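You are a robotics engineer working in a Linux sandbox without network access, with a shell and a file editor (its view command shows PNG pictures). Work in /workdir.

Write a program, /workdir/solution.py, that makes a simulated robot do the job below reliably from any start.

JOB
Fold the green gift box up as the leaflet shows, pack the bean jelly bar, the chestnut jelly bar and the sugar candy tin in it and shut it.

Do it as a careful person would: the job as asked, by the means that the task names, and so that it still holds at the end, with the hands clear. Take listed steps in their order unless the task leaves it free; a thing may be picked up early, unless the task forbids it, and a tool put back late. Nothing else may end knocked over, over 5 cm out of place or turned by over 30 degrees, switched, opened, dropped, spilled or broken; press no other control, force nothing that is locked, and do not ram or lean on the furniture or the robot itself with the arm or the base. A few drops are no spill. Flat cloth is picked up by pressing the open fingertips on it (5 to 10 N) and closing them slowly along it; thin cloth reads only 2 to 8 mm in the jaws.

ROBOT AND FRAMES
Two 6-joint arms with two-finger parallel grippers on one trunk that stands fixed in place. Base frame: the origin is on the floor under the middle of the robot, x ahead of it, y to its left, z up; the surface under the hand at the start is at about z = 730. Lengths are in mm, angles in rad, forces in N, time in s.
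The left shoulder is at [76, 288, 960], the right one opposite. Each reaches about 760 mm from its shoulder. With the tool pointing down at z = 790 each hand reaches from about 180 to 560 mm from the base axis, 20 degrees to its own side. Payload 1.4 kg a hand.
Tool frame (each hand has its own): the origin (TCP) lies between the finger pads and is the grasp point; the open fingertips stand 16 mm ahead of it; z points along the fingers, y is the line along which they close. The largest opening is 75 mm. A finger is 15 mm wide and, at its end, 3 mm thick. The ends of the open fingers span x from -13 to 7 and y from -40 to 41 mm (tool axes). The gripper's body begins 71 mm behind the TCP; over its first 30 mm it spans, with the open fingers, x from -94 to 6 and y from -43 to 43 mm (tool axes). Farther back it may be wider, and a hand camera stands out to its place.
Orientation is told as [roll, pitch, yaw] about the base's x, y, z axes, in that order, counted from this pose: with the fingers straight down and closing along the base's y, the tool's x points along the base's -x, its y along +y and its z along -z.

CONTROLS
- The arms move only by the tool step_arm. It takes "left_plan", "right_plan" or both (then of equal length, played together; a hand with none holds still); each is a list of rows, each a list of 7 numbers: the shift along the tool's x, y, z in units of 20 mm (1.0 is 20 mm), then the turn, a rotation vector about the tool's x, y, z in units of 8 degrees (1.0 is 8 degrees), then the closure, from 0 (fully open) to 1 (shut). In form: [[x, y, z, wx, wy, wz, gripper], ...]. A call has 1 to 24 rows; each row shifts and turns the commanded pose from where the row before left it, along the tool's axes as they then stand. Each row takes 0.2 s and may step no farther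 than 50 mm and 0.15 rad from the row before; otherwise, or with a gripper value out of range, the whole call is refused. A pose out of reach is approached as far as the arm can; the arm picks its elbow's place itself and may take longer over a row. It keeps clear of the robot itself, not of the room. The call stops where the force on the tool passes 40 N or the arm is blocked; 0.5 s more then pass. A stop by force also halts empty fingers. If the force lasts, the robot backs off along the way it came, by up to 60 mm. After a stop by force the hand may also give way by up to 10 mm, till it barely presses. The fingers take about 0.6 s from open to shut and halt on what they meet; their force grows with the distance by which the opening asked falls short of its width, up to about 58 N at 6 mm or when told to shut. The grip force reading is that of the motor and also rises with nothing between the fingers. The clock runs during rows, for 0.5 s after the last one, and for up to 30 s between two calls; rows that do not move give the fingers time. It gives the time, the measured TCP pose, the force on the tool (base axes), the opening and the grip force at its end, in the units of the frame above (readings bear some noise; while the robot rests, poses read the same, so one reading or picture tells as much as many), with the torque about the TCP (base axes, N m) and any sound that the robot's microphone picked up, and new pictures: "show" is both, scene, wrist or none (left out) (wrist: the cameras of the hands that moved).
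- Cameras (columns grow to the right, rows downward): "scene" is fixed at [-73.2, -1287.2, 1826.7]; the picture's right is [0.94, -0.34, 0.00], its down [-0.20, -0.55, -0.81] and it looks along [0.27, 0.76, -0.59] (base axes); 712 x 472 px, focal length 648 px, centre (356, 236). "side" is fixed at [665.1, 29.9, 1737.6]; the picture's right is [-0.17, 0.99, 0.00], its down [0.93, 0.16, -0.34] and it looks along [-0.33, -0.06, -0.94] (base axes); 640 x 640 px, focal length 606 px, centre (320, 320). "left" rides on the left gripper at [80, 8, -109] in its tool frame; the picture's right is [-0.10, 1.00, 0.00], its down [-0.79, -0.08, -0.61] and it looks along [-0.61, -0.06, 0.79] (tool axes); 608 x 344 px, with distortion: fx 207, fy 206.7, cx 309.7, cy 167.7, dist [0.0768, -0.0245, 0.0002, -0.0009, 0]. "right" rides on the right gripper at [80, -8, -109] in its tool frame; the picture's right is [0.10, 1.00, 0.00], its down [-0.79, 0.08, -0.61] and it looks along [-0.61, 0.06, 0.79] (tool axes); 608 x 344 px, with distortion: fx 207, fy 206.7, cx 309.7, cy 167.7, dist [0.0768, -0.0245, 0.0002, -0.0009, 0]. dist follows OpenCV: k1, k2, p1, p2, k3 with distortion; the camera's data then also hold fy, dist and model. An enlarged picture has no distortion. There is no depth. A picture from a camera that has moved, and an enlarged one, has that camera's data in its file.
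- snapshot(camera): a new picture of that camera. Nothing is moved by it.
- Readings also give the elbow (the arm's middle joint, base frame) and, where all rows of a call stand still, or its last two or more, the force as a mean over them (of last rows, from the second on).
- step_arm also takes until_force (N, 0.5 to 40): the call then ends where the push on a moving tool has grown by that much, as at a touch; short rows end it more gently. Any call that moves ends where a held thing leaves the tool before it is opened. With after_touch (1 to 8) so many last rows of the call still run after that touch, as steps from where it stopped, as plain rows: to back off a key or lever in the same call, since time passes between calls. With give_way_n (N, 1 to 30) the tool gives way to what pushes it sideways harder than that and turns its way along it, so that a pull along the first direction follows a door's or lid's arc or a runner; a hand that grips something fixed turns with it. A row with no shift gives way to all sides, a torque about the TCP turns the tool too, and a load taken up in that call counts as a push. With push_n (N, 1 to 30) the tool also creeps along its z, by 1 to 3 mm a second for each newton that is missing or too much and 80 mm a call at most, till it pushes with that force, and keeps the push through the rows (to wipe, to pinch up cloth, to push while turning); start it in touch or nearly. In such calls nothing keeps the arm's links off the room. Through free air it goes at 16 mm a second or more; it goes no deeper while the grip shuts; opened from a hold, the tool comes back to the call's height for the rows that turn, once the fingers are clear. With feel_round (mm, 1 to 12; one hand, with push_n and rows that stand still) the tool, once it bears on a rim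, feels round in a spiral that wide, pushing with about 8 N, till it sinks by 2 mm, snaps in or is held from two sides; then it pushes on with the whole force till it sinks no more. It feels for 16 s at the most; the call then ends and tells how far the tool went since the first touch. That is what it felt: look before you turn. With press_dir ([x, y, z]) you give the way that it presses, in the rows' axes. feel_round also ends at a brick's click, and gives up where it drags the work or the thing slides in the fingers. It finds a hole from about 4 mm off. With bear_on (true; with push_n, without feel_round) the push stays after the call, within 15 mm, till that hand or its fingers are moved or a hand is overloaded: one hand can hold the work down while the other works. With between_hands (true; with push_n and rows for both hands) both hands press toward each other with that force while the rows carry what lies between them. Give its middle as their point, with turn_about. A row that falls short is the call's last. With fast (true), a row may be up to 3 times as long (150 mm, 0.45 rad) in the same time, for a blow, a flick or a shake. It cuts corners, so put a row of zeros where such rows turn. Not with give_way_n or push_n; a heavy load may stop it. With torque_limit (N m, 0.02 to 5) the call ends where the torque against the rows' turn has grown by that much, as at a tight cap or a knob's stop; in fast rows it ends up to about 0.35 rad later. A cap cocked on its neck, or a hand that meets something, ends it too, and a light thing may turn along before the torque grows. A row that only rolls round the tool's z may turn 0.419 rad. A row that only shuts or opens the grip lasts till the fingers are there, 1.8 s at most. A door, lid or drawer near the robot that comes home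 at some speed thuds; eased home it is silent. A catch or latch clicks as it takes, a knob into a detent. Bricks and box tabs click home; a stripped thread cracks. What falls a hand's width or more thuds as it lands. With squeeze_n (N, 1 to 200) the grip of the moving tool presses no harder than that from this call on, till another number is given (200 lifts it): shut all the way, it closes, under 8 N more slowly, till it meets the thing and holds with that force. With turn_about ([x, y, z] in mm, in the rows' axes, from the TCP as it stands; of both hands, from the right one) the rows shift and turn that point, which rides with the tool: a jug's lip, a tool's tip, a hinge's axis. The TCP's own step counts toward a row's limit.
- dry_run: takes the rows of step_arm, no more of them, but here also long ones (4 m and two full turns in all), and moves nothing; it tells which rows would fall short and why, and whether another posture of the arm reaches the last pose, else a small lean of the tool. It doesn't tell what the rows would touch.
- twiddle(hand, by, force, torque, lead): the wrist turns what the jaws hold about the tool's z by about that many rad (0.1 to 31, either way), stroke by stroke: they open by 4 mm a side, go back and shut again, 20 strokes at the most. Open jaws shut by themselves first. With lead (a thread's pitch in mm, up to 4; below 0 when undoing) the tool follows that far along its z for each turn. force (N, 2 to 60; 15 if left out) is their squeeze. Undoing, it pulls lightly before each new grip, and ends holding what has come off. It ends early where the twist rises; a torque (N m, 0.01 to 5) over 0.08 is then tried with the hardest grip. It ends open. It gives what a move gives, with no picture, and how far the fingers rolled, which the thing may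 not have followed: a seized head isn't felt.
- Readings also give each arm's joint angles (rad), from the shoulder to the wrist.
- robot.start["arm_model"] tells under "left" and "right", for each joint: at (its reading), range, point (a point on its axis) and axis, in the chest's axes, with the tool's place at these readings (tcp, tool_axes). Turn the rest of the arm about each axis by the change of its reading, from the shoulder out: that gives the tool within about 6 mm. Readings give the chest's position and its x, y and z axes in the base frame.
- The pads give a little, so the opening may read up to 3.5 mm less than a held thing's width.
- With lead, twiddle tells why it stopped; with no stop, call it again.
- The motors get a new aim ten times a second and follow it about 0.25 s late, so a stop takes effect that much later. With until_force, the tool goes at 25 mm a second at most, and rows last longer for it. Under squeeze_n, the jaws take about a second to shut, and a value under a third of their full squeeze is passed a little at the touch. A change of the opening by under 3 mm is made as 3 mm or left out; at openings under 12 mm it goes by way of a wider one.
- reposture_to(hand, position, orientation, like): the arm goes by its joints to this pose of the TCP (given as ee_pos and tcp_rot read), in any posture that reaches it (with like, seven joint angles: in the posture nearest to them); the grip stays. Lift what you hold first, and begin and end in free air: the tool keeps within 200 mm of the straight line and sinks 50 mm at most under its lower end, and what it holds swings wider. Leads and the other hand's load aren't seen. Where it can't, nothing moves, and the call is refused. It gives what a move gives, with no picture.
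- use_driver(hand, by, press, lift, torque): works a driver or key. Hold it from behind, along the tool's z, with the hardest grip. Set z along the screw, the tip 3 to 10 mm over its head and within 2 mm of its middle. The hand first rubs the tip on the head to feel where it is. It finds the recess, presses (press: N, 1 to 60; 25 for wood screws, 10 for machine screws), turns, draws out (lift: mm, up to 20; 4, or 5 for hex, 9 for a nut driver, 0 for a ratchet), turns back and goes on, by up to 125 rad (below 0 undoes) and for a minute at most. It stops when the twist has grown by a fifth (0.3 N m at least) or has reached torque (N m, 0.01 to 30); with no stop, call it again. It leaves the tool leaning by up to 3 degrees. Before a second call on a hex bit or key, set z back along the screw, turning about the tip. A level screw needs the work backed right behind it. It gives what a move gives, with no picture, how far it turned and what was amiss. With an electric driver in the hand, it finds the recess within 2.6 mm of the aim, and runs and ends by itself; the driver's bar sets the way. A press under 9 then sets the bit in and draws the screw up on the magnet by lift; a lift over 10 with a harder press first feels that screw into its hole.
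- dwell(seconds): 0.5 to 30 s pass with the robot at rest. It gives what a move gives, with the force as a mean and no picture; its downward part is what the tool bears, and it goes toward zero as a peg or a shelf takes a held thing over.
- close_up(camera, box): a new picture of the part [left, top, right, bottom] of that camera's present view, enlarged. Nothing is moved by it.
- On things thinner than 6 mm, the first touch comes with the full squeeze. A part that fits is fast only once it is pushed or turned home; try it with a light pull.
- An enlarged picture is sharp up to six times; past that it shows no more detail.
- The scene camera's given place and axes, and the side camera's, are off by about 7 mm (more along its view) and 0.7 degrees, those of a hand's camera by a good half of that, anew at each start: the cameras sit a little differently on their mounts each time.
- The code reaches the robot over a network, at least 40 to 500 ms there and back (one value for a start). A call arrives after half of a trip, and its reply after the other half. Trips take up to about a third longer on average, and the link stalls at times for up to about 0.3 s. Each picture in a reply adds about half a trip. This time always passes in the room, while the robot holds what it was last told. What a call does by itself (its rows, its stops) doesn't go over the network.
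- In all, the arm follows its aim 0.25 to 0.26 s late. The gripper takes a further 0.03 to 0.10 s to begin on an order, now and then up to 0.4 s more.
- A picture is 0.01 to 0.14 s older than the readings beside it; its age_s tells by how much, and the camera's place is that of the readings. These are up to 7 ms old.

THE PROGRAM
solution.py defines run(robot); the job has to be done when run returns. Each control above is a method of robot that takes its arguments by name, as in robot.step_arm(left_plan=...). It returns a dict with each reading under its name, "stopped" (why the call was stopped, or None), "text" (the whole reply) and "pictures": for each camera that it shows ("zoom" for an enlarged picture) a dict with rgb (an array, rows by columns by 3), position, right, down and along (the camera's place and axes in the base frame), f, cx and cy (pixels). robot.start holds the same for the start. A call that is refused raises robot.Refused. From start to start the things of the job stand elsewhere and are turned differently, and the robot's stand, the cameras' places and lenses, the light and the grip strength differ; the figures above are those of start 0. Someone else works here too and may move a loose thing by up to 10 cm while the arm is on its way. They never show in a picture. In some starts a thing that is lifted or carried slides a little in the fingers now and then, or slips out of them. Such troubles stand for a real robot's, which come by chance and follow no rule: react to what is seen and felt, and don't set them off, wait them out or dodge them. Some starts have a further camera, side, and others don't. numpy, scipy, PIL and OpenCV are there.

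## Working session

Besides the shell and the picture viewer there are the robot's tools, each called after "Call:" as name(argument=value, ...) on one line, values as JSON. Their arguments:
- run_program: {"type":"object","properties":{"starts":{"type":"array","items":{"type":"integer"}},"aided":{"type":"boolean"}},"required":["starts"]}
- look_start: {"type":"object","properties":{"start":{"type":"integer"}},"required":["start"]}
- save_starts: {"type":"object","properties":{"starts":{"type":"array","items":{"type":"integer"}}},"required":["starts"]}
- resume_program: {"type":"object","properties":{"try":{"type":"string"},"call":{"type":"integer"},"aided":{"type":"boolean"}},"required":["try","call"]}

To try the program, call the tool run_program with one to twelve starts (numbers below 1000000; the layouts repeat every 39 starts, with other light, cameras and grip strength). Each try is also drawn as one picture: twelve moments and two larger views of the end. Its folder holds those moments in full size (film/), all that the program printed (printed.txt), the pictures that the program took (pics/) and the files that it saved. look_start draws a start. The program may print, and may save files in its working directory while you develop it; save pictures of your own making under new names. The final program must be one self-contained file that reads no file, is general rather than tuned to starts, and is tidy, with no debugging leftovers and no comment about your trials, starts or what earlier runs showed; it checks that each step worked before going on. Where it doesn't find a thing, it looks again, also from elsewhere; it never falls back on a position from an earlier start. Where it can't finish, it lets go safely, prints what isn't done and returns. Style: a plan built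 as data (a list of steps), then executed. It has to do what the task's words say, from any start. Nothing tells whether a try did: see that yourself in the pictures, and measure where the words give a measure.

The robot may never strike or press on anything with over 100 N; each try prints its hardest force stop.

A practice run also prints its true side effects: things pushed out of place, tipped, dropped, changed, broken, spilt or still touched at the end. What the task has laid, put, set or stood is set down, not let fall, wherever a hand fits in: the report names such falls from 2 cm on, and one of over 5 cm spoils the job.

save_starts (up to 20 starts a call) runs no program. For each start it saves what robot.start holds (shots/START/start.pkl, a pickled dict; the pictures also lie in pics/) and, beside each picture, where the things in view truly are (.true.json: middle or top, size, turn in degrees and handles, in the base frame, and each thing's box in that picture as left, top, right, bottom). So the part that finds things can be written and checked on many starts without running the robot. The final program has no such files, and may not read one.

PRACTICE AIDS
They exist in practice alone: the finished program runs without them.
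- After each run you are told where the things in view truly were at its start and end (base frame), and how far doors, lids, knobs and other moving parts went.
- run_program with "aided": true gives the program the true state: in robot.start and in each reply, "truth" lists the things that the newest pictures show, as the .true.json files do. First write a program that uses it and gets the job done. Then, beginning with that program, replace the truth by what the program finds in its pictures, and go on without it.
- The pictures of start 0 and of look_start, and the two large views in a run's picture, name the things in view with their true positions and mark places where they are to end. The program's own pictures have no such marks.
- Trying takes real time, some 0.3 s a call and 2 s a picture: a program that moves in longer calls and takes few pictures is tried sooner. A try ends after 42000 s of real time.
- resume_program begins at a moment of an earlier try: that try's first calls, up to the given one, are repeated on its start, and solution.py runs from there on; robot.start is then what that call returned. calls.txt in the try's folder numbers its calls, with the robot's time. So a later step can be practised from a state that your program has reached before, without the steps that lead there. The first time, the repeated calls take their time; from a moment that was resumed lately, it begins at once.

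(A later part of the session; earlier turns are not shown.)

```bash
cd /workdir; cat src/f_rig.py src/b_arm.py
```

```text
# ---------------------------------------------------------------- moving and looking

class Halted(Exception):
    """A move was cut short."""


# A place for a point of the tool, with the tool's axes, the jaws' gap and the force to push with.
Aim = namedtuple("Aim", "place axes gap force point")


def aim(base, place, yaw=0.0, lean=(0, 0), gap=0.0, force=(0, 0, 0), finger=0):
    """An aim given in the frame base; lean tips the wrist toward its x and y, finger picks a pad by its side."""
    axes = turn(np.radians([-lean[1], lean[0], 0])) @ rz(yaw) @ DOWN
    return Aim(carry(base, place), base[:3, :3] @ axes, gap, base[:3, :3] @ vec(*force), TIP + (0, finger * gap / 2, 0))


def tool_frame(target):
    return frame(target.place - target.axes @ target.point, target.axes)


def blend(a, b, t):
    mixed = Aim(*(x + (y - x) * t for x, y in zip(a, b)))
    angles = [Rotation.from_matrix(target.axes @ DOWN).as_euler("XYZ") for target in (a, b)]
    return mixed._replace(axes=Rotation.from_euler("XYZ", angles[0] + (angles[1] - angles[0]) * t).as_matrix() @ DOWN)


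def raised(target, height):
    """The same aim without its push, at least that high over the table."""
    return target._replace(place=vec(*target.place[:2], max(target.place[2], TABLE + height)), force=np.zeros(3))


def through(target, place):
    """The same pose, with its force acting through another place."""
    return target._replace(place=place, point=target.point + (place - target.place) @ target.axes)


WORLD = frame((0, 0, TABLE))


class Rig:
    """The robot, moved by where its hands truly are."""

    def __init__(self, robot):
        self.robot, self.reply = robot, robot.start
        self.arms = {hand: Arm(hand, robot.start) for hand in HANDS}
        self.aims = {hand: self.reached(hand) for hand in HANDS}
        self.clicks = 0

    def joints(self, hand):
        return backward(hand, read_frame(self.reply, hand))

    def tool(self, hand):
        return self.arms[hand].tool(self.joints(hand))

    def gap(self, hand):
        return float(np.clip(self.reply[hand + "_grip_width"], 0, JAWS))

    def reached(self, hand):
        T = self.tool(hand)
        return Aim(carry(T, TIP), T[:3, :3], self.gap(hand), np.zeros(3), TIP)

    def eased(self, hand, target):
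        """The target, leaned as little as it takes to bring it within the arm's reach."""
        leans = [(0, 0)] + [(size * x, size * y) for size in range(5, 41, 5) for x, y in ((-1, 0), (0, 1), (0, -1), (1, 0))]
        options = (target._replace(axes=turn(np.radians([-y, x, 0])) @ target.axes) for x, y in leans)
        return next((option for option in options if self.room(hand, option) > 1), target)

    def room(self, hand, target):
        return self.arms[hand].room(tool_frame(target), target.force, target.point)

    def bulk(self, hand, target):
        """The room that an arm takes up at that aim, but for the fingertips."""
        arm, T, points = self.arms[hand], tool_frame(target), hand_cloud(round(target.gap))
        links = arm_cloud(hand, arm.motors(T, target.force, target.point))
        return np.vstack([carry(T, points[points[:, 2] < -10]), links])

    def clearance(self, paths):
        """How near the arms come to each other between the first and the last but one of these aims."""
        nearest = 30
        for stage, t in product(range(len(next(iter(paths.values()))) - 2), np.linspace(0.15, 0.85, 6)):
            left, right = (self.bulk(hand, blend(*paths[hand][stage:stage + 2], t) if hand in paths else self.aims[hand]) for hand in HANDS)
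            nearest = min(nearest, cKDTree(left).query(right, distance_upper_bound=30)[0].min())
        return round(nearest)

    def posture(self, hand, place, force, obstacles):
        """The easiest way for the shut fingers to press on a place while the hand keeps clear of the obstacles."""
        tree = cKDTree(obstacles)

        def merit(yaw, lean):
            target = aim(frame(), place, yaw, lean, 0, force)
            points = self.bulk(hand, target)
            clear = min(tree.query(points, distance_upper_bound=25)[0].min(), points[:, 2].min() - TABLE, 25)
            return min(clear - 10, 3 * self.room(hand, target)) + clear / 5 - np.hypot(*lean) / 8 - abs(yaw) / 40, target

        s = HANDS[hand]
        choices = product(s * np.arange(-90, 61, 30), product((-20, -10, 0, 10), s * np.arange(0, 41, 10)))
        return best(merit(*choice) for choice in choices)[1]

    def row_count(self, hand, a, b, speed):
        swing = np.abs(backward(hand, tool_frame(b)) - backward(hand, tool_frame(a)))
        seconds = max(np.linalg.norm(b.place - a.place) / speed,
                      np.linalg.norm(rotvec(a.axes.T @ b.axes)) / 0.6, swing[5] / 0.6, swing[:3].max() / 0.7,
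                      np.linalg.norm(b.force - a.force) / 15, abs(b.gap - a.gap) / (2 * speed))
        return max(1, int(np.ceil(seconds / 0.2)))

    def rows(self, hand, targets):
        arm, rows = self.arms[hand], []
        before = arm.motors(tool_frame(self.aims[hand]), self.aims[hand].force, self.aims[hand].point)
        for target in targets:
            q = arm.motors(tool_frame(target), target.force, target.point)
            arm.heading = np.clip(arm.heading + (q - before) / FRICTION, -1, 1)
            step = inverse(arm.command) @ forward(hand, q + FRICTION * arm.heading)
            shift, twist = step[:3, 3], rotvec(step[:3, :3])
            shift *= min(1, 49 / (np.linalg.norm(shift) + 1e-9))
            twist *= min(1, 0.148 / (np.linalg.norm(twist) + 1e-9))
            rows.append(np.r_[shift / 20, np.degrees(twist) / 8, np.clip(1 - target.gap / JAWS, 0, 1)].tolist())
            arm.command, before = arm.command @ frame(shift, turn(twist)), q
        return rows

    def move(self, paths, speed=120.0, carrying=False, **options):
        """Take each hand through its aims, together; neither card that slides out of the jaws nor one jolt ends the move."""
        tracks = {hand: [] for hand in paths}
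        for stage in zip(*paths.values()):
            starts = [tracks[hand][-1] if tracks[hand] else self.aims[hand] for hand in paths]
            count = max(self.row_count(*leg, speed) for leg in zip(paths, starts, stage))
            for hand, a, b in zip(paths, starts, stage):
                tracks[hand] += [blend(a, b, (k + 1) / count) for k in range(count)]
        length, done, restarts = len(next(iter(tracks.values()))), 0, 0
        while done < length:
            count = int(np.ceil((length - done) / np.ceil((length - done) / 21)))
            stop = self.play({hand: track[done:done + count] for hand, track in tracks.items()}, options)
            if stop:
                restarts += 1 if "held thing" in stop else 3 if "passed its limit" in stop else 9
                if carrying or restarts > 5:
                    raise Halted(stop)
                count = int(np.clip(int(re.search(r"row (\d+)", stop)[1]) - 2, 0, count - 1))
                self.aims.update({hand: track[done + count] for hand, track in tracks.items()})
            done += count

    def play(self, tracks, options):
        """Send one call's worth of aims; returns why it was cut short, if it was."""
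        plans = {}
        for hand, track in tracks.items():
            targets = [blend(self.aims[hand], track[0], 0.35)] + track
            targets[-1:] = [blend(targets[-2], targets[-1], t) for t in (0.6, 0.9, 1)]
            plans[hand + "_plan"] = self.rows(hand, targets)
            self.aims[hand] = targets[-1]
        try:
            self.reply = self.robot.step_arm(**plans, **options)
        except self.robot.Refused as refusal:
            self.reply = {**self.reply, "text": "", "stopped": str(refusal)}
        self.clicks += "click" in self.reply["text"]
        short = sum(float(mm) + 100 * float(rad) for mm, rad in re.findall(r"short by ([\d.]+) mm and ([\d.]+) rad", self.reply["text"]))
        stop = self.reply["stopped"] or ("a pose was out of reach" if short > 25 else None)
        for hand in tracks:
            self.arms[hand].adrift |= bool(stop or short)
            if stop:
                self.arms[hand].command = read_frame(self.reply, hand)
        return stop

    def anchor(self, hand):
        """In free air, make the robot's own command equal to the one that is kept here."""
        arm = self.arms[hand]
        if arm.adrift:
            angles = Rotation.from_matrix(arm.command[:3, :3] @ DOWN).as_euler("xyz")
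            try:
                self.reply = self.robot.reposture_to(hand=hand, position=arm.command[:3, 3].tolist(),
                                                     orientation=angles.tolist(), like=self.reply[hand + "_joint angles"])
                arm.adrift = False
            except self.robot.Refused:
                pass

    def wait(self, seconds):
        self.reply = self.robot.dwell(seconds=seconds)
        self.clicks += "click" in self.reply["text"]

    def view(self, hand, margin=3):
        """A picture from that hand's camera, with the hands masked."""
        arm = self.arms[hand]
        view = View(self.robot.snapshot(camera=hand)["pictures"][hand])
        view.hand, view.joints = hand, backward(hand, view.camera @ inverse(arm.read_mount))
        view.camera = arm.tool(view.joints) @ arm.mount()
        for other in HANDS:
            own = other == hand
            pieces = hand_pieces(self.gap(other)) + ([] if own else [corners((-20, 100), (-22, 22), (-150, -95))])
            for piece in pieces:
                view.hide(carry(arm.tool(view.joints) if own else self.tool(other), piece), margin if own else 2 * margin)
        if self.aims[hand].force.any():
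            view.doubt = 3 * view.doubt
        return view


# ---------------------------------------------------------------- the arms

UPPER_ARM, FOREARM, WRIST, BEND = 264.0, 252.24, 74.0, np.radians(13.76)
TOOL = vec(44, 0, 166.3)
JOINT_LOW = np.radians([-140, -86, 25, -84, -84, -114])
JOINT_HIGH = np.radians([140, 116, 170, 84, 84, 114])
CHEST_FRONT, CHEST_BOTTOM = 185.0, 810.0
SHOULDERS = {hand: vec(80, 290 * s) for hand, s in HANDS.items()}
SHOULDER_TORQUE = 6200.0  # N mm; with more, the shoulder lags so far that the arm counts as blocked
STIFFNESS = vec(80, 80, 80, 10, 10, 10) * 1000.0


def arm_chain(hand, q):
    """The tool's frame, and a point on each joint's axis with that axis."""
    heading = turn([0, 0, q[0]])
    pitch = q[1] + q[2] + q[3]
    along = lambda angle: heading @ vec(np.sin(angle), 0, np.cos(angle))
    foot = vec(60, 300 * HANDS[hand], 960)
    shoulder = foot + 20 * heading[:, 0]
    elbow = shoulder + UPPER_ARM * along(q[1])
    cuff = elbow + FOREARM * along(q[1] + q[2] - BEND)
    wrist = cuff + WRIST * along(pitch)
    R4 = heading @ turn([0, pitch - np.pi, 0])
    R5 = R4 @ turn([q[4], 0, 0])
    R = R5 @ turn([0, 0, q[5]]) @ DOWN
    points = np.array([foot, shoulder, elbow, cuff, wrist, wrist])
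    axes = np.array([heading[:, 2], heading[:, 1], heading[:, 1], heading[:, 1], R4[:, 0], R5[:, 2]])
    return frame(wrist + R @ TOOL, R), points, axes


def forward(hand, q):
    return arm_chain(hand, q)[0]


def backward(hand, T):
    w = carry(T, -TOOL) - vec(60, 300 * HANDS[hand], 960)
    heading = np.arctan2(w[1], w[0])
    pitch, q4, q5 = Rotation.from_matrix(turn([0, 0, -heading]) @ T[:3, :3] @ DOWN).as_euler("YXZ")
    pitch += np.pi
    r, z = np.hypot(w[0], w[1]) - 20 - WRIST * np.sin(pitch), w[2] - WRIST * np.cos(pitch)
    elbow = np.arccos(np.clip((r * r + z * z - UPPER_ARM ** 2 - FOREARM ** 2) / (2 * UPPER_ARM * FOREARM), -1, 1))
    shoulder = np.arctan2(r, z) - np.arctan2(FOREARM * np.sin(elbow), UPPER_ARM + FOREARM * np.cos(elbow))
    return vec(heading, shoulder, elbow + BEND, pitch - shoulder - elbow - BEND, q4, q5)


SAG = np.radians([0, 0.07, 0.04, 0.35, 0.4, 0])
PLAY = np.radians([0, 0, 0, 0.09, 0.06, 0])
FRICTION = np.radians([0.1, 0.27, 0.22, 0.09, 0.14, 0.15])
TIP = vec(1, 0, 16)
JAWS = 75.0


def droop(hand, q):
    """How far the links hang beyond their motors under their own weight."""
    T, points, axes = arm_chain(hand, q)
    centres = np.vstack([(points[1:4] + points[2:5]) / 2, carry(T, [(-44, 0, -150), (-40, 0, -90)])])
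    levers = centres[:, None] - points
    torques = (axes[:, 1] * levers[..., 0] - axes[:, 0] * levers[..., 1]) * np.tri(5, 6, 1)
    torque = vec(1.2, 0.9, 0.45, 0.35, 0.6) @ torques * 0.00981
    return SAG * (torque - vec(0, 8.5, 4.2, 0, 0, 0)) + PLAY * np.tanh(torque / 0.05)


def read_frame(reply, hand):
    return frame(reply[hand + "_ee_pos"], Rotation.from_euler("xyz", reply[hand + "_tcp_rot"]).as_matrix() @ DOWN)


def camera_frame(picture):
    axes = np.array([picture["right"], picture["down"], picture["along"]]).T
    return frame(picture["position"], Rotation.from_matrix(axes).as_matrix())


def corners(xs, ys, zs):
    return np.array([(x, y, z) for x in xs for y in ys for z in zs], float)


HAND_RIM = np.vstack([corners((-94, 7), (-44, 44), (-101, -62)), corners((-75, -13), (-31, 31), (-200, -140)),
                      corners((95,), (-20, 20), (-135, -95))])


def hand_pieces(gap):
    """The gripper as convex pieces, in tool axes."""
    sections = [((-5, 7), 3, 17), ((-24, 7), 8, -11), ((-60, 7), 26, -52), ((-90, 7), 29, -74)]
    pieces = [corners((-94, 7), (-44, 44), (-101, -62)), corners((-75, -13), (-31, 31), (-200, -101))]
    for s in (-1, 1):
        rings = [corners(xs, (s * gap / 2, s * (gap / 2 + thick)), [z]) for xs, thick, z in sections]
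        pieces += [np.vstack(pair) for pair in zip(rings, rings[1:])]
    return pieces


CAMERA_PIECES = [corners((68, 95), (-20, 20), (-128, -98)), corners((-20, 70), (-8, 8), (-150, -125))]


@lru_cache(maxsize=None)
def hand_cloud(gap):
    """Points all through the gripper and its camera, in tool axes."""
    t = np.linspace(0, 1, 7)[:, None, None, None]
    points = np.vstack([(p[:, None] * t + p * (1 - t)).reshape(-1, 3) for p in hand_pieces(gap) + CAMERA_PIECES])
    return points[np.unique(np.round(points / 7), axis=0, return_index=True)[1]]


BALL = unit(np.delete(corners(*[(-1, 0, 1)] * 3), 13, 0))


def arm_cloud(hand, q):
    """Points over the links and the wrist's motors."""
    _, (_, shoulder, elbow, cuff, wrist, _), axes = arm_chain(hand, q)
    balls = [(centre, 53) for end in (shoulder, cuff) for centre in np.linspace(elbow, end, 9)] + [(elbow, 64)]
    balls += [(centre, 40) for centre in np.linspace(wrist, wrist + 68 * axes[4], 3)]
    return np.vstack([centre + radius * BALL for centre, radius in balls])


def skeleton(hand, q):
    """Points along the links from the elbow to the wrist."""
    points = arm_chain(hand, q)[1]
    return np.vstack([np.linspace(points[2], points[3], 12), np.linspace(points[3], points[4], 4)])


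class Arm:
    """One arm, with the errors that lie between its readings and the truth."""

    def __init__(self, hand, reply):
        self.hand = hand
        self.errors = np.zeros(15)  # joint offsets, shift of the foot, shift and turn of the camera
        self.command = read_frame(reply, hand)
        self.read_mount = inverse(self.command) @ camera_frame(reply["pictures"][hand])
        self.heading = np.zeros(6)
        self.adrift = True

    def tool(self, q, errors=None):
        e = self.errors if errors is None else errors
        return frame(e[6:9]) @ forward(self.hand, q + e[:6] + droop(self.hand, q))

    def mount(self, errors=None):
        e = self.errors if errors is None else errors
        return self.read_mount @ frame(e[9:12], turn(e[12:15]))

    def motors(self, T, force=np.zeros(3), point=TIP):
        """The motor angles that bring the tool to T and make it push with that force at that point."""
        q = backward(self.hand, frame(-self.errors[6:9]) @ T)
        reached, points, axes = arm_chain(self.hand, q)
        torque = np.cross(axes, carry(reached, point) - points) @ force
        q = q - self.errors[:6]
        return q - droop(self.hand, q) + torque * (1 / STIFFNESS + SAG / 1000)

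    def room(self, T, force=np.zeros(3), point=TIP):
        """How many degrees the joints are from their limits at T, or how many mm the hand is from the chest."""
        q = np.array([self.motors(T), self.motors(T, force, point)])
        rim = carry(T, HAND_RIM)
        chest = np.maximum(rim[:, 0] - CHEST_FRONT, CHEST_BOTTOM - rim[:, 2])
        return min(np.degrees(np.minimum(q - JOINT_LOW, JOINT_HIGH - q)).min(), chest.min())
```

```bash
cd /workdir; cat src/i_fold.py
```

```text
# ---------------------------------------------------------------- folding

# A line on the table in the bench frame, with the hand that works across it and how that hand is turned.
Line = namedtuple("Line", "hand point outward yaw tilt")
# A hand's path; steer, if given, yields it piece by piece, according to where the hand has got to.
Stroke = namedtuple("Stroke", "path speed hold steer", defaults=[0, None])


def underside(radius, fold):
    """A point under a flap that is folded so far, as out from its crease + up * 1j."""
    return (radius - 0.5j * CARD) * cis(fold) + 0.5j * CARD


class Job(Packer):
    def bent(self, name, least):
        return self.folds[name] >= least

    def stationed(self, index, tolerance):
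        """Whether the box lies at that station, to within so many mm and half as many degrees."""
        offset = inverse(self.stations[index]) @ self.box
        return np.hypot(offset[0, 3] / 2, offset[1, 3]) < tolerance and abs(yaw_of(offset)) < tolerance / 2

    def overhangs(self, line, length):
        """Whether an edge so far out from the line juts out over the table's."""
        return carry(self.bench, vec(*line.point, 0) + length * vec(*line.outward, 0))[0] < self.front

    def liftable(self, line, name, length):
        """Whether a finger can get under that flap."""
        return self.bent(name, 6) or self.overhangs(line, length)

    def lid_lifted(self):
        """Whether a finger can get under the lid's flap."""
        return carry(panel_frames(frame(), self.folds)["lid flap"], (241, 0, 0))[2] > 8

    def place(self, index, wall):
        """Bring the box nearer to that station: by the wall if it stands, else by its face."""
        poses = between(level(self.box), self.stations[index])
        if self.bent("right side", 70):
            self.alone(wall.hand, self.handling(wall, [[pose @ inverse(poses[0]) for pose in poses]]))
        else:
            poses = poses[:len(poses) // 2 + 1] if len(poses) > 9 else poses
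            self.slide(poses)
        self.box = poses[-1]

    def slide(self, poses):
        """With a fingertip of each hand on the flat blank, slide and turn it through these poses."""
        paths = {}
        for hand, spot in zip(HANDS, slide_spots(poses, self.front)):
            places = np.array([carry(pose, spot) for pose in poses]) - (0, 0, TABLE)
            drags = 2.2 * unit(np.gradient(places, axis=0) + 1e-6)
            paths[hand] = [self.rig.eased(hand, aim(WORLD, place, 0, (-5, 18 * HANDS[hand]), 0, drag + (0, 0, -5)))
                           for place, drag in zip(places, drags)]
        self.travel(**{hand: raised(path[0], 12) for hand, path in paths.items()})
        self.move(40, **{hand: [path[0]._replace(force=-5 * UP)] for hand, path in paths.items()})
        goals = {hand: self.rig.reached(hand).place + path[-1].place - path[0].place for hand, path in paths.items()}
        self.move(60, **paths)
        lags = {hand: np.clip(goal - self.rig.reached(hand).place, -15, 15) * (1, 1, 0) for hand, goal in goals.items()}
        self.move(30, **{hand: [path[-1]._replace(place=path[-1].place + lags[hand])] for hand, path in paths.items()})
        self.move(40, **{hand: [path[-1]._replace(force=-5 * UP), raised(path[-1], 12)] for hand, path in paths.items()})

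    def work(self, hand, strokes, spot, shapes=(), press=18, before=0):
        """Pin the card at spot with the other hand while this one makes its strokes, so many of them before the pin is set."""
        rig, holder = self.rig, OTHER[hand]
        strokes = [stroke._replace(path=[rig.eased(hand, target) for target in stroke.path]) for stroke in strokes]
        arm = [rig.bulk(hand, target) for stroke in strokes for target in stroke.path[::2] + stroke.path[-1:]]
        card = [blank_cloud(*shape) for shape in [(self.box, self.folds), *shapes][before:]]
        card += [] if self.leaflet is None else [carry(self.leaflet, LEAFLET)]
        place = carry(self.bench, (*spot, CARD)[:3])
        press = min(press, SHOULDER_TORQUE / np.linalg.norm(place[:2] - SHOULDERS[holder]))
        lift = 35 if before else 14
        pin = rig.posture(holder, place, -press * UP, np.vstack(arm + [points - lift * UP for points in (arm[0], arm[-1])] + card))
        touch, above = raised(pin, 0), raised(pin, place[2] - TABLE + lift)
        self.travel(**{hand: strokes[0].path[0], holder: above})
        for k, (path, speed, hold, steer) in enumerate(strokes):
            if k == before:
                self.move(50, **{holder: [touch, pin]})
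            for piece in steer() if steer else [path]:
                counter = [pin._replace(force=vec(*-0.55 * target.force[:2], -press)) if k >= before else above for target in piece]
                self.move(speed, **{hand: [rig.eased(hand, target) for target in piece], holder: counter})
            if hold:
                rig.wait(hold)
        self.move(50, **{holder: [touch, above]})

    def pad(self, line, place, lean, gap, force=0j, finger=1):
        """An aim for the outer (1) or inner (-1) finger pad; place and force are given as out from the line + up * 1j."""
        outward = vec(*line.outward, 0)
        side = finger * np.sign(rz(line.yaw)[:, 1] @ outward)
        return self.at(vec(*line.point, place.imag) + place.real * outward, line.yaw,
                       (lean * outward - line.tilt * rz(line.yaw)[:, 0])[:2], gap, force.real * outward + force.imag * UP, side)

    def heave(self, line, length, spot, angle, bite):
        """Pin a lying flap and lift the far edge of the blank by friction, so that the flap's crease takes a set."""
        jutting = self.overhangs(line, length)

        def pose(fold, inward, onward, clear=0.0):
            lean = 8 - 0.6 * fold
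            force = complex(-inward, max(onward, 0) if jutting else onward) * cis(fold)
            return self.pad(line, underside(length + clear, fold) - 7 * jutting * cis(90 - lean), lean, 64, force)

        load = 0.2 + 200 / length
        hinge = about(carry(self.bench, (*line.point, 0)), turn(self.bench[:3, :3] @ np.cross((*line.outward, 0), UP) * np.radians(angle)))
        self.work(line.hand, [
            Stroke([raised(pose(0, 0, 0, 6), 12), pose(0, 0, -3, 4), pose(0, bite + 1, -4), pose(0, bite, -3)], 40),
            Stroke([pose(fold, bite, load * min(1, fold / 13)) for fold in (0.3, 1, 3, *np.linspace(8, angle, 6))], 45),
            Stroke([pose(2 * angle / 3, bite, load), pose(angle / 3, bite, 0), pose(angle / 3, 0, 0), pose(angle / 3, 0, 0, 20)], 80),
        ], spot, [(hinge @ self.box, self.folds)])

    def alone(self, hand, strokes):
        """Make strokes with one hand while the other stays out of the way."""
        self.park(OTHER[hand])
        self.travel(**{hand: self.rig.eased(hand, strokes[0].path[0])})
        for path, speed, hold, _ in strokes:
            self.move(speed, **{hand: [self.rig.eased(hand, target) for target in path]})
            if hold:
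                self.rig.wait(hold)

    def handling(self, wall, legs, follow=1.0):
        """Strokes that pinch a standing wall, take it through each leg's motions and let go."""
        def pose(motion, gap, height=20):
            target = self.pad(wall, height * 1j, 0, gap, finger=0)
            return target._replace(place=carry(motion, target.place), axes=turn(follow * rotvec(motion[:3, :3])) @ target.axes)

        still, shut, last = frame(), CARD - 2.2, legs[-1][-1]
        return ([Stroke([pose(still, 44, 55), pose(still, 44), pose(still, shut)], 50, 0.5)]
                + [Stroke([pose(motion, shut) for motion in leg], 60, 0.5) for leg in legs]
                + [Stroke([pose(last, 30), pose(last, 30, 60)], 70)])

    def rock(self, wall, name, spot, angle, follow=0.7):
        """Tip the box by a standing wall over the crease of a flap that stays down, so that the crease takes a set."""
        pivot, axis = carry(self.box, PANELS[name][1]), -self.box[:3, :3] @ np.radians(PANELS[name][2])
        legs = [[about(pivot, turn(tip * axis)) for tip in tips] for tips in (np.linspace(0, angle, 6), np.linspace(angle, 5, 4))]
        self.work(wall.hand, self.handling(wall, legs, follow), spot, [(legs[0][-1] @ self.box, self.folds)], 14)

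    def sweep(self, line, name, length, torque, spot, end, hold=0, scoop=15, gap=64):
        """Put a finger, leaning by scoop, under a flap that stands off the table and fold the flap to end."""
        lifted = name == "lid flap" and self.folds[name] < 15
        start, overlap, floor = 18 if lifted else self.folds[name], max(13, length / 8), 3.5
        if self.overhangs(line, length):
            scoop, floor = 25, -12
        elif start < 11 and length < 50:
            end, hold = 52, 0  # with so little hold on the flap, it is only loosened further

        def pose(fold, clear=0.0, load=1.0, ground=floor):
            """The edge clings to the pad till the flap is steep; only then can the finger slide down on it."""
            lean = np.interp(fold, (20, 75), (scoop, 15))
            lever = np.interp(fold, (75 - lean, 90 - lean), (length, length - overlap))
            slant = cis(max(fold, 90 - lean))
            first, most = (min((underside(length, part).imag - ground) / slant.imag, overlap) for part in (start, fold))
            depth = min(most, np.interp(fold + scoop, (65, 90), (max(first, length / 8), overlap)))
            rise = min(80 - fold, lean + 5) if fold < 90 - lean else 90 - fold
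            force = load * torque / (lever * cis(fold + rise).imag)
            return self.pad(line, underside(length, fold) - depth * slant + clear, lean, gap, -force * cis(-rise))

        def miss(target):
            offset = self.bench[:3, :3].T @ (carry(self.rig.tool(line.hand), target.point) - target.place)
            return complex(offset[:2] @ line.outward, offset[2])

        def steer():
            ground = floor + 0.5 + (np.clip(miss(entry).imag, -3, 4) if grounded else 0)
            fold, load, folds = start, 0.9, np.arange(start, 181, 2)
            for _ in range(16):
                goal = min(end, fold + 20)
                yield [pose(part, 0, load, ground) for part in (fold + 3, (fold + goal) / 2, goal)]
                fold = min(folds, key=lambda part: abs(miss(pose(part, 0, 0, ground))))
                load = np.clip(load + (goal - fold) * min(length, 60) ** 2 / (1500 * torque), 0.2, 1.8)
                if fold > end - 4:
                    break

        back, away, entry = min(end, 100), scoop * 2 / 3, pose(start, 0 if lifted else 6, 0)
        grounded = floor > 0 and entry.place[2] < TABLE + 4
        self.work(line.hand, [
            Stroke([raised(pose(start, away + 2, 0), 14), raised(pose(start, away, 0), floor + 5), raised(entry, floor + 5),
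                    raised(entry, floor + 4), entry._replace(force=-2 * grounded * UP)], 40),
            Stroke([pose(fold) for fold in np.linspace(start, end, 20)], max(30, length / 3), hold, steer),
            Stroke([pose(fold, 0, load) for fold, load in zip(np.linspace(end, back, 4), (0.5, 0.4, 0.3, 0.2))]
                   + [pose(back - 25, 8, 0), raised(pose(back - 25, 12, 0), length + 15)], 60),
        ], spot, [(self.box, {**self.folds, "back wall": 0, name: fold}) for fold in (min(end, 90), end)], before=int(lifted))

    def tuck(self, hand, name, spot, end, hold=0):
        """Swing a standing ear inward, pushing low on it with the flat or the back of the shut fingers."""
        u, v = np.sign(PANELS[name][1][:2])
        upright = {**self.folds, PANELS[name][0]: 86}

        def pose(most, fold, clear=0.0, force=1.1):
            T = inverse(self.bench) @ panel_frames(self.box, {**upright, name: fold})[name]
            outward = unit(vec(*-T[:2, 2], 0))
            yaw = -u * np.clip(v * (fold - 90), 0, most)
            back, flat = rz(yaw).T[:2]
            place = carry(T, (u * 94, v * 94, 0)) + outward * (7 * abs(outward @ back) + 3.5 * abs(outward @ flat) + clear)
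            return self.at(place, yaw, (3 * outward + 12 * (outward @ flat) * flat)[:2], 0, -force * outward)

        start = self.folds[name]
        most = max((65, 55, 45, 35), key=lambda most: min(1.5, *(self.rig.room(hand, pose(most, fold)) for fold in (start, end))))
        self.work(hand, [
            Stroke([pose(most, start - 15, 12, 0)] + [pose(most, fold) for fold in np.linspace(start, end, 17)], 40, hold),
            Stroke([pose(most, end - 20, 0, 0.7), pose(most, 100, 0, 0), pose(most, 80, 4, 0), raised(pose(most, 80, 6, 0), 60)], 60),
        ], spot, [(self.box, {**self.folds, name: end})], 14)

    def roll(self, line, spot):
        """Raise the front wall, bend the inner wall over it with one finger and pinch it home against the other."""
        wall, bend = self.folds["front wall"], self.folds["wall top"] + self.folds["inner wall"]

        def pose(wall, bend, push, clear=0.0):
            way, top = wall + bend, underside(40.9, wall)
            lean = np.interp(way, (60, 130, 180, 210), (35, 20, 18, 0))
            edge = 40.9 * cis(wall) + 6.9 * cis(wall + min(0.8 * bend, 90)) + underside(39.4, way)
            tip = edge - min(13, edge.imag - 3) * cis(max(way, 101 - lean)) + np.interp(way, (120, 180), (3, 0)) + clear
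            gap = np.interp(bend, (0, 30, 80, 120), (-6, 10, 6, 0)) + (top - tip).real / cis(lean).real
            force = push * cis(90 + max(way, 90))
            return self.pad(line, tip, lean, max(gap, 0), complex(min(force.real, 0), force.imag), -1)

        def astride(gap, outer=CARD / 2, force=0j):
            return self.pad(line, outer - gap + 9j, 0, gap, force, -1)

        over = [(90, 12, 2.5), (90, 26, 4.5), (90, 45, 5.2), (90, 60, 5.6), (90, 75, 6), (90, 90, 7)]
        down = [(86, 75, 3.5), (88, 90, 6), (88, 100, 7), (89, 115, 7.5), (90, 130, 8.5)]
        if bend < 45:
            passes = [[(fold, bend, 1) for fold in np.linspace(wall + 12, 90, 8)] + [stage for stage in over if stage[1] > bend],
                      [(86, 70, 2), (80, 50, 0)]]
        else:
            down = [stage for stage in down if stage[1] >= min(bend + 15, 130)]
            passes = [np.linspace((wall, bend, 0.5), (down[0][0], down[0][1] - 10, 4), 6)]
        paths = [[pose(*stage) for stage in stages] for stages in (*passes, down)]
        paths[0][:0] = pose(wall, bend, 0, 12), pose(wall, bend, 0)
        paths[-1] += astride(28, force=-8j), astride(24, force=-2j)
        self.rig.clicks = 0
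        self.work(line.hand, list(map(Stroke, paths, (40, 30, 25))), spot,
                  [(self.box, {**self.folds, "front wall": 90, "wall top": top, "inner wall": 0}) for top in (45, 90)])
        self.park(OTHER[line.hand])
        self.move(20, **{line.hand: [astride(6, -0.5)] * 8 + [astride(26, 6.5)]})
        self.seat(line, False)

    def seat(self, line, afresh=True):
        """Pinch the rolled wall while the other hand presses on its crown, then open the pinch: the tabs click home."""
        rig, hand, presser = self.rig, line.hand, OTHER[line.hand]
        pinch, wide = (self.pad(line._replace(point=(45, line.point[1])), outer - gap + 14j, 0, gap, 0j, -1)
                       for gap, outer in ((6, -0.5), (26, 6.5)))
        place = carry(self.bench, (np.clip(self.front + 24 - self.bench[0, 3], -62, -25), 55, 46))
        force = min(20, SHOULDER_TORQUE / np.linalg.norm(place[:2] - SHOULDERS[presser]))
        press = rig.posture(presser, place, -force * UP, np.vstack([rig.bulk(hand, target) for target in (pinch, raised(wide, 56))]))
        if afresh:
            self.park(presser)
            self.travel(**{hand: raised(wide, 56)})
        self.move(40, **{hand: [wide, pinch, pinch]})
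        if rig.gap(hand) < 7:
            raise Halted("the rolled wall is not in the jaws")
        self.travel(**{presser: raised(press, 58)})
        for _ in range(4):
            self.move(40, {"squeeze_n": 6}, **{hand: [pinch] * 3})
            self.move(40, **{presser: [raised(press, 0), press, press]})
            self.move(40, **{hand: [pinch._replace(force=-10 * UP)] * 4})
            self.move(40, {"squeeze_n": 200}, **{hand: [pinch, wide]})
            if rig.clicks:
                break
            self.move(40, **{presser: [raised(press, 52)]})
        self.move(60, **{hand: [raised(wide, 60)], presser: [raised(press, 60)]})
        if rig.clicks:
            press = self.at((max(-30, self.front + 30 - self.bench[0, 3]), 52, 45), 0, (0, 0), 0, (0, 0, -22))
            self.alone(hand, [Stroke([raised(press, 58), raised(press, 0), press], 40, 8),
                              Stroke([raised(press, 0), raised(press, 60)], 60)])

    def rolled(self):
        return self.folds["front wall"] > 70 and self.folds["wall top"] + self.folds["inner wall"] > 135

    def shut(self, line):
        """Lower the lid with one finger while the next backs the box; the other hand pins the box, then tucks the flap in."""
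        hand, helper = line.hand, OTHER[line.hand]
        wall, lid, flap = (self.folds[name] for name in ("back wall", "lid", "lid flap"))

        def on_lid(wall, lid, push, clear=0.0):
            way = wall + lid
            overlap, slant = np.interp(way, (50, 80, 135), (16, 20, 48.7)), cis(max(way, 68))
            tip = 40.8 * cis(wall) + underside(108.7, way) - overlap * slant + np.interp(way, (120, 155), (3, 0))
            return self.pad(line, tip + clear, 37, 68, push * slant * cis(108), -1)

        def astride(lid, push, backing=0.0):
            target = self.pad(line, 2.3 + 30j, 34 - 0.9 * (lid - 66), 68, complex(-backing, -push))
            return through(target, self.pad(line, -57 + 30j, 0, 0).place)

        def on_flap(lid, fold, push, clear=0.0):
            way = 90 + lid + fold
            tip = 40.8j + 108.7 * cis(90 + lid) + underside(21, way) - (clear + 1.5) * cis(way + 90)
            return self.pad(line, tip, -52, 0, push * cis(way + 95), 0)

        def pin(push=0.0):
            return self.pad(line, -114.5 + 45j, -42, 0, push + 0.7 - 15j, 0)

        swing = ([on_lid(wall, lid, 0, 20)] + [on_lid(fold, lid + 5, 1.3) for fold in np.linspace(wall, 90, 7)]
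                 + [on_lid(90, fold, 3.2) for fold in np.linspace(lid + 12, 63, 9)])
        self.travel(**{hand: swing[0], helper: raised(pin(), 58)})
        self.move(30, **{helper: [raised(pin(), 0), pin()]})
        self.move(55, **{hand: swing, helper: [pin(np.linalg.norm(target.force[:2])) for target in swing]})
        aside = [raised(pin(), 47), self.pad(line, -144 + 52j, -52, 0, 0j, 0), self.pad(line, -142 + 90j, -52, 0, 0j, 0), on_flap(62, flap, 0, 6)]
        self.move(40, **{hand: [astride(62, 1.6)] * 4, helper: aside})
        tuck = [[(62, flap, 0.6), (62, flap + 8, 1.5), (62, 80, 2.7), (62, 92, 3.8)], [(62, 102, 4.2), (63, 110, 4.4)], [(69, 108, 4.2), (76, 104, 4)]]
        for part in tuck:
            targets = [on_flap(*stage) for stage in part]
            self.move(15, **{helper: targets, hand: [astride(stage[0], np.interp(stage[0], (62, 69), (0.8, 3.5)), 0.85 * np.linalg.norm(target.force[:2]))
                                                     for stage, target in zip(part, targets)]})
        self.move(20, **{helper: [on_flap(76, 95, 0), on_flap(74, 80, 0, 25)], hand: [astride(79, 5)] * 2})
        self.move(20, **{hand: [astride(85, 7), astride(90, 12)]})
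        self.rig.wait(10)
        self.move(20, **{hand: [astride(90, 6), astride(90, 3), astride(90, 0), astride(78, 0)]})
        self.move(40, **{hand: [self.pad(line, 8 + 75j, 20, 68)]})

    def is_shut(self):
        return self.folds["back wall"] + self.folds["lid"] > 172
```

```bash
cd /workdir; cat dev/mock.py; cat dev/all.py; cat mk.sh; cat dev/harness.py; cat dev/load.py
```

```text
# offline kinematic check of the whole plan: mock.py START [first stage] [last] [front=..]
import os,sys,pickle,glob,time
exec(''.join(open(f).read() for f in sorted(glob.glob('/workdir/src/[a-y]_*.py'))))
np.set_printoptions(precision=0,suppress=True,linewidth=200)
S=int(sys.argv[1]);opt=dict(a.split('=') for a in sys.argv[2:])
box,front,right,leaflet,sweets=pickle.load(open('/workdir/tmp/scenes.pkl','rb'))[S];front=float(opt.get('front',front))
msg={};ENV=[[],[]]
def worst(k,v,*x):
    if v<msg.get(k,(1e9,))[0]: msg[k]=(round(v),*x)
class Mock:
    class Refused(Exception): pass
    start=pickle.load(open(f'/workdir/shots/{S}/start.pkl','rb'));t=0;g=dict(left=75,right=75);name=None
    def rep(s):
        r=dict(t=s.t,text='t:'+' click'*('roll' in step.title),stopped=None)
        for h in HANDS:
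            a=job.rig.aims[h];T=forward(h,job.rig.arms[h].motors(tool_frame(a)))
            r.update({h+'_ee_pos':T[:3,3],h+'_tcp_rot':Rotation.from_matrix(T[:3,:3]@DOWN).as_euler('xyz'),h+'_grip_width':max(a.gap,SWEETS[s.name].width if s.name else 0),h+'_contact_force':-a.force,h+'_joint angles':[0]*7})
        return r
    def step_arm(s,**kw):
        n=len(kw.get('left_plan') or kw['right_plan']);assert n<=24;s.t+=.2*n+.7;rig=job.rig
        sw=[carry(p,SWEETS[k].shape) for k,p in job.sweets.items() if k!=s.name];tree=cKDTree(np.vstack(sw))
        for t in np.linspace(.1,1,8):
            C={};SK={}
            for h in HANDS:
                a=TR[h][min(len(TR[h])-1,int(t*len(TR[h])))] if h+'_plan' in kw else rig.aims[h]
                T=tool_frame(a);P=carry(T,hand_cloud(round(a.gap)));q=rig.arms[h].motors(T,a.force,a.point)
                if rig.room(h,a)<-1: worst(h[0]+'q',rig.room(h,a),np.degrees(q),a.place)
                z=P[hand_cloud(round(a.gap))[:,2]<-30][:,2].min()-730
                if z<10: worst(h[0]+'table',z)
                C[h]=rig.bulk(h,a);SK[h]=skeleton(h,q)
                if (d:=leaflet_gap(leaflet,np.vstack([P,C[h]])))<15: worst(h[0]+'leaf',d)
                if (d:=tree.query(P)[0].min())<(3 if s.name else 10): worst(h[0]+'sweet',d)
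                if s.name:
                    B=blank_cloud(job.box,job.folds);B=B[B[:,2]>738]
                    if len(B) and (d:=cKDTree(B).query(P)[0].min())<5: worst(h[0]+'card',d,a.place)
                elif k>1 and 'lay' not in step.title: ENV[k>5].append(carry(inverse(job.box),np.vstack([P,C[h]])))
            if (d:=cKDTree(SK['left']).query(SK['right'])[0].min())<150: worst('skel',d)
            if (d:=cKDTree(C['left']).query(C['right'],distance_upper_bound=15)[0].min())<10: worst('hands',d)
        return s.rep()
    def dwell(s,seconds): s.t+=seconds;return s.rep()
    def reposture_to(s,**kw): return s.rep()
TR={};_rows=Rig.rows
def rows(self,hand,targets): TR[hand]=targets;return _rows(self,hand,targets)
Rig.rows=rows
_eased=Rig.eased
def eased(self,h,a):
    b=_eased(self,h,a);d=np.degrees(np.linalg.norm(rotvec(a.axes.T@b.axes)))
    if d>6 and a.place[2]<790 and not m.name: worst(h[0]+'eased',-d,np.degrees(self.arms[h].motors(tool_frame(a))),carry(tool_frame(a),HAND_RIM)[:,0].min().round())
    return b
Rig.eased=eased
def _look(self,hands,guesses=()):
    t=step.title;n=t.split('the ')[-1]
    if t.startswith('loosen'): self.folds[n]=6 if n=='back wall' else 13
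    if t.startswith('fold'): self.folds[n]={'lid flap':65,'back wall':38}.get(n,95 if 'wing' in n else 85 if 'back ear' in n and k<5 else 87);self.folds['lid']=6*(n=='back wall')
    if t.startswith('shut'): self.folds.update(CLOSED[0])
    if t.startswith('roll'): self.folds.update(ROLLED[0])
Job.look=_look
_tr=Packer.transfer
def transfer(self,hand,name,goal,period):
    m.name=name;a=self.sweets[name];self.put=None;_tr(self,hand,name,goal,period);m.name=None
    take,put,hold=self.put;self.sweets[name]=tool_frame(put)@inverse(tool_frame(holding(frame(),0,*hold)))
    msg['mv']=(name[:4],hand[0],a[:2,3],goal[:2,3],hold,np.degrees(Rotation.from_matrix(take.axes@DOWN).as_euler('XYZ')),round(yaw_of(self.sweets[name])),'via',self.via)
Packer.transfer=transfer;Packer.inspect=lambda *a:0
_pa=Packer.passage
def passage(self,hand,name,*a): self.put=a;p=_pa(self,hand,name,*a);self.via=p[1].place-(0,0,734.5);return p
Packer.passage=passage
m=Mock();job=Job(m);step=PLAN[0][0];k=0
job.box,job.front,job.right,job.leaflet,job.sweets,job.in_sight=box,front,right,leaflet,sweets,True
job.stations=[job.settled(s) for s in STATIONS];job.park(*HANDS)
print('==',S,'front',front,'stations',[p[:2,3] for p in job.stations])
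_take=take
def take(job,st):
    global step
    step=st;msg.clear();t=time.process_time();_take(job,st)
    if msg or 'v' in opt: print(f'{st.title[:22]:22} t{m.t:.0f} cpu{time.process_time()-t:.0f}',str(msg).replace('array','').replace("'",'').replace('.','').replace(', ',' ').replace('  ',' ').replace(',)',')').replace('([','[').replace('])',']'))
for k,stage in enumerate(PLAN):
    if k>int(opt.get('last',99)): break
    f=complete(job,stage)
    if f: print('FAILED',f.title);break
print('t',round(m.t));pickle.dump([np.vstack(e) for e in ENV if e],open(f'/workdir/tmp/env{S}.pkl','wb'))
ZOOMS=('shut',)
def run(robot):
    stages(begin(robot))
#!/bin/bash
# mk.sh dev/xN.py [ck.pkl]
{ cat src/[a-y]_*.py dev/harness.py; python3 - "$2" <<'PY'
import sys,base64,zlib,pickle
f=sys.argv[1]
print('CK=',repr(base64.b64encode(zlib.compress(open(f,'rb').read())) if f else None))
if f: print('resume at',f.split('/')[1],pickle.load(open(f,'rb'))[0],file=sys.stderr)
PY
cat $1; } > solution.py; python3 -m py_compile solution.py


# ---- dev harness
import pickle, base64, time, traceback
np.set_printoptions(precision=1,suppress=True,linewidth=200)
_log=open('log.txt','w')
def log(*a): print(*a,file=_log,flush=True)
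SHORT={'left side':'LS','right side':'RS','left front ear':'LFE','right front ear':'RFE','left back ear':'LBE','right back ear':'RBE','front wall':'FW','wall top':'WT','inner wall':'IW','back wall':'BW','lid':'LID','lid flap':'FLAP','left lid wing':'LW','right lid wing':'RW'}
STD=('t:','stops so far','left_','right_','left joints','right joints','chest','truth','picture','Picture')
ZOOM=False;JOB=None;ZOOMS=()
class Spy:
    n=0;truth={};fresh={}
    def __init__(s,r): s._r=r;s.start=r.start;s.Refused=r.Refused
    def __getattr__(s,k):
        def f(**kw):
            try: r=getattr(s._r,k)(**kw)
            except s.Refused as e: log('   !! refused',k,str(e)[:200]);raise
            if k!='dry_run': Spy.n+=1
            if k not in('snapshot','close_up'):
                for l in r['text'].split('\n'):
                    if not l.startswith(STD): log('   !!',Spy.n,l[:200])
            for t in r.get('truth') or []: Spy.truth[t['name']]=t;Spy.fresh[t['name']]=Spy.n
            return r
        return f
def show(views,fit):
    ims=[]
    fr=panel_frames(fit.box,fit.folds)
    for v,c in zip(views,fit.cameras):
        im=cv2.resize(np.clip(v.rgb*1.25,0,255).astype(np.uint8),None,fx=2,fy=2,interpolation=cv2.INTER_CUBIC);e=match_edges(v,c,fr,3)
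        for q,o in zip(v.project(e.point),e.found&(abs(e.offset)<1.2)): cv2.circle(im,tuple(np.round(q*2+.5).astype(int)),1,(255,255,0) if o else (255,0,0),-1)
        cv2.putText(im,str(Spy.n),(210,30),0,1,(255,0,255),2);ims.append(im[:560,200:1016])
    cv2.imwrite(f'look_{Spy.n:03d}.jpg',np.hstack(ims)[...,::-1])
    tr=lambda n:Spy.truth['green gift box '+n]['now'] if Spy.fresh.get('green gift box '+n,-9)>=Spy.n-len(views) else None
    b=Spy.truth.get('green gift box')
    log(f'  look {Spy.n} {fit.hits.sum()}/{fit.misses.sum()}',fit.box[:2,3].round(),round(yaw_of(fit.box)),b and f"d{(fit.box[:2,3]-b['centre'][:2]).round()}{wrap(yaw_of(fit.box)-b['yaw']-90):.0f} t{b['tilt']}",' '.join(f"{SHORT[n]}{a:.0f}"+(f"({tr(n):.0f})" if tr(n) is not None and abs(tr(n)-a)>2.5 else '') for n,a in fit.folds.items() if abs(a)>2.5 or abs(tr(n) or 0)>2.5))
def pack_views(views): return [{**v.__dict__,'rgb':np.clip(v.rgb+.5,0,255).astype(np.uint8),'excess':0,'green':0,'tints':0,'clear':v.clear>.99} for v in views]
_track=track_blank
def track_blank(views,box,folds,guesses,firm):
    fit=_track(views,box,folds,guesses,firm);show(views,fit)
    import gzip;pickle.dump((box,pack_views(views),{n:t for n,t in Spy.truth.items()},folds,guesses),gzip.open(f'v_{Spy.n:03d}.pkl','wb',1))
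    return fit
def where(job,h):
    r=job.rig;a=r.aims[h];I=inverse(job.box)
    return f"{h[0]} at {carry(I,carry(r.tool(h),a.point)).round()} aim {carry(I,a.place).round()} f{(I[:3,:3]@a.force).round()} F{(I[:3,:3]@r.reply[h+'_contact_force']).round()} g{r.gap(h):.0f}"
_move=Workplace.move
def move(self,speed,options=None,**paths):
    _move(self,speed,options,**paths)
    if speed<160:
        log('      .',Spy.n,' | '.join(where(self,h) for h in paths))
        if ZOOM: zoom(self)
Workplace.move=move
_inspect=Packer.inspect
def inspect(self,hand,name):
    v=Rig.view;got=[]
    Rig.view=lambda *a:got.append(v(*a)) or got[-1]
    try: _inspect(self,hand,name)
    finally:
        Rig.view=v;cv2.imwrite(f'look_{Spy.n:03d}.jpg',np.clip(got[0].rgb[...,::-1],0,255).astype(np.uint8))
    t=Spy.truth.get(name);p=self.sweets[name]
    log('  sweet',Spy.n,name[:5],p[:2,3].round(),round(yaw_of(p)),'bench',carry(inverse(self.bench),p[:3,3])[:2],t and (p[:2,3]-t['centre'][:2],round(wrap(yaw_of(p)-t['yaw'],180)),t['tilt'],t['centre'][2]))
Packer.inspect=inspect
_init=Halted.__init__
def _halt(s,*a): _init(s,*a);log('   HALT',Spy.n,*a)
Halted.__init__=_halt
_take=take
def take(job,step):
    global ZOOM
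    log(f"> {step.title} @{Spy.n} t{job.rig.reply['t']:.0f}");ck(job);ZOOM=step.title.startswith(ZOOMS)
    _take(job,step)
    if step.title=='find the box' and job.box is not None:
        log('  table',job.front,job.right,'leaflet',job.leaflet is not None and (job.leaflet[:2,3],round(yaw_of(job.leaflet))),'box',job.box[:2,3].round(),round(yaw_of(job.box)),'stations',[p[:2,3] for p in job.stations],[p[:2,3].round() for p in job.sweets.values()])
def ck(job):
    rig=dict(job.rig.__dict__)
    rig['arms']={h:dict(a.__dict__) for h,a in rig['arms'].items()};rig['aims']={h:tuple(a) for h,a in rig['aims'].items()};rig['reply']={k:v for k,v in rig['reply'].items() if k not in('pictures','truth')};rig.pop('robot')
    pickle.dump((Spy.n,rig,{k:v for k,v in job.__dict__.items() if k!='rig'}),open(f'ck_{Spy.n:03d}.pkl','wb'))
def begin(robot):
    if not CK: job=Job(Spy(robot));job.stage=0;return job
    import zlib
    Spy.n,rig,d=pickle.loads(zlib.decompress(base64.b64decode(CK)))
    sp=Spy(robot);sp.start=dict(rig['reply'],pictures={h:dict(position=[0,0,0],right=[1,0,0],down=[0,1,0],along=[0,0,1]) for h in HANDS})
    job=Job(sp);job.__dict__.update(d)
    for h,a in rig.pop('arms').items(): job.rig.arms[h].__dict__.update(a)
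    rig['aims']={h:Aim(*a) for h,a in rig['aims'].items()};job.rig.__dict__.update(rig)
    if type(robot).__name__=='Mock': robot.attach(job)
    return job
def stages(job,last=99):
    try:
        for job.stage in range(job.stage,min(last+1,len(PLAN))):
            f=complete(job,PLAN[job.stage])
            if f: log('FAILED',f.title);print('FAILED',f.title);break
    except Exception: log(traceback.format_exc());print('CRASH')
    ck(job);log(f"END @{Spy.n} t{job.rig.reply['t']:.0f}")
    if job.box is not None: zoom(job)
_cams={}
def zoom(job,cam='scene',at=(0,0,30),half=170):
    if cam not in _cams: _cams[cam]=View(job.rig.robot.snapshot(camera=cam)['pictures'][cam])
    v=_cams[cam];P=carry(job.box,at);uv=v.pixels(P);k=half*v.focal[0]/carry(inverse(v.camera),P)[2];H,W=v.clear.shape
    r=job.rig.robot.close_up(camera=cam,box=[int(max(0,uv[0]-k)),int(max(0,uv[1]-k*.7)),int(min(W,uv[0]+k)),int(min(H,uv[1]+k*.7))])
    im=r['pictures']['zoom']['rgb'][...,::-1].copy();cv2.putText(im,str(Spy.n),(10,30),0,1,(255,0,255),2);cv2.imwrite(f'look_{Spy.n:03d}.jpg',im)
    b=Spy.truth.get('green gift box')
    log('  zoom',Spy.n,b and (b['centre'],b['yaw']+90,b['tilt']),' '.join(f"{SHORT[n[15:]]}{t['now']:.0f}" for n,t in Spy.truth.items() if abs(t.get('now',0))>1.5 and Spy.fresh[n]==Spy.n))
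ang=lambda n:Spy.truth['green gift box '+n]['now']
import pickle,glob,os,sys,time
os.chdir('/workdir')
exec(''.join(open(f).read() for f in sorted(glob.glob('/workdir/src/[a-y]_*.py'))))
np.set_printoptions(precision=1,suppress=True,linewidth=200)
log=print
def load(path,full=False):
    import gzip
    box,vs,truth,*rest=pickle.load(gzip.open(path) if open(path,'rb').read(2)==b'\x1f\x8b' else open(path,'rb'));views=[]
    for d in vs:
        v=View.__new__(View);v.__dict__.update(d);v.clear=v.clear.astype(np.float32);v.rgb=balanced(v.rgb.astype(np.float32));red,green,blue=cv2.split(v.rgb);v.excess,v.green=green-red,contrast(green,red);v.tints={'red':contrast((red+blue)/2,green),'yellow':contrast(np.minimum(red,green),blue)};views.append(v)
    return (box,views,truth,*rest) if full else (box,views,truth)
def mont(ims,c,name='tmp/a.png'):
    ims=[np.clip(i,0,255).astype(np.uint8) for i in ims]
    while len(ims)%c: ims.append(ims[0]*0)
    cv2.imwrite(name,np.vstack([np.hstack(ims[i:i+c]) for i in range(0,len(ims),c)])[...,::-1])
STARTS=[0,2,3,4,5,7,9,10,11,13,16,18]
def shot(d,n):
    import json
    f=glob.glob(f'runs/{d}/pics/{n:03d}_*.png')[0];hand=f[:-4].split('_')[-1];p=json.load(open(f[:-4]+'.json'));p['rgb']=cv2.imread(f)[...,::-1].copy()
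    arm=Arm.__new__(Arm);arm.__dict__.update(pickle.load(open(sorted(glob.glob(f'runs/{d}/ck_*'))[-1],'rb'))[1]['arms'][hand])
    v=View(p);v.hand,v.joints=hand,backward(hand,v.camera@inverse(arm.read_mount));v.camera=arm.tool(v.joints)@arm.mount()
    for piece in hand_pieces(75): v.hide(carry(arm.tool(v.joints),piece),3)
    return v
```

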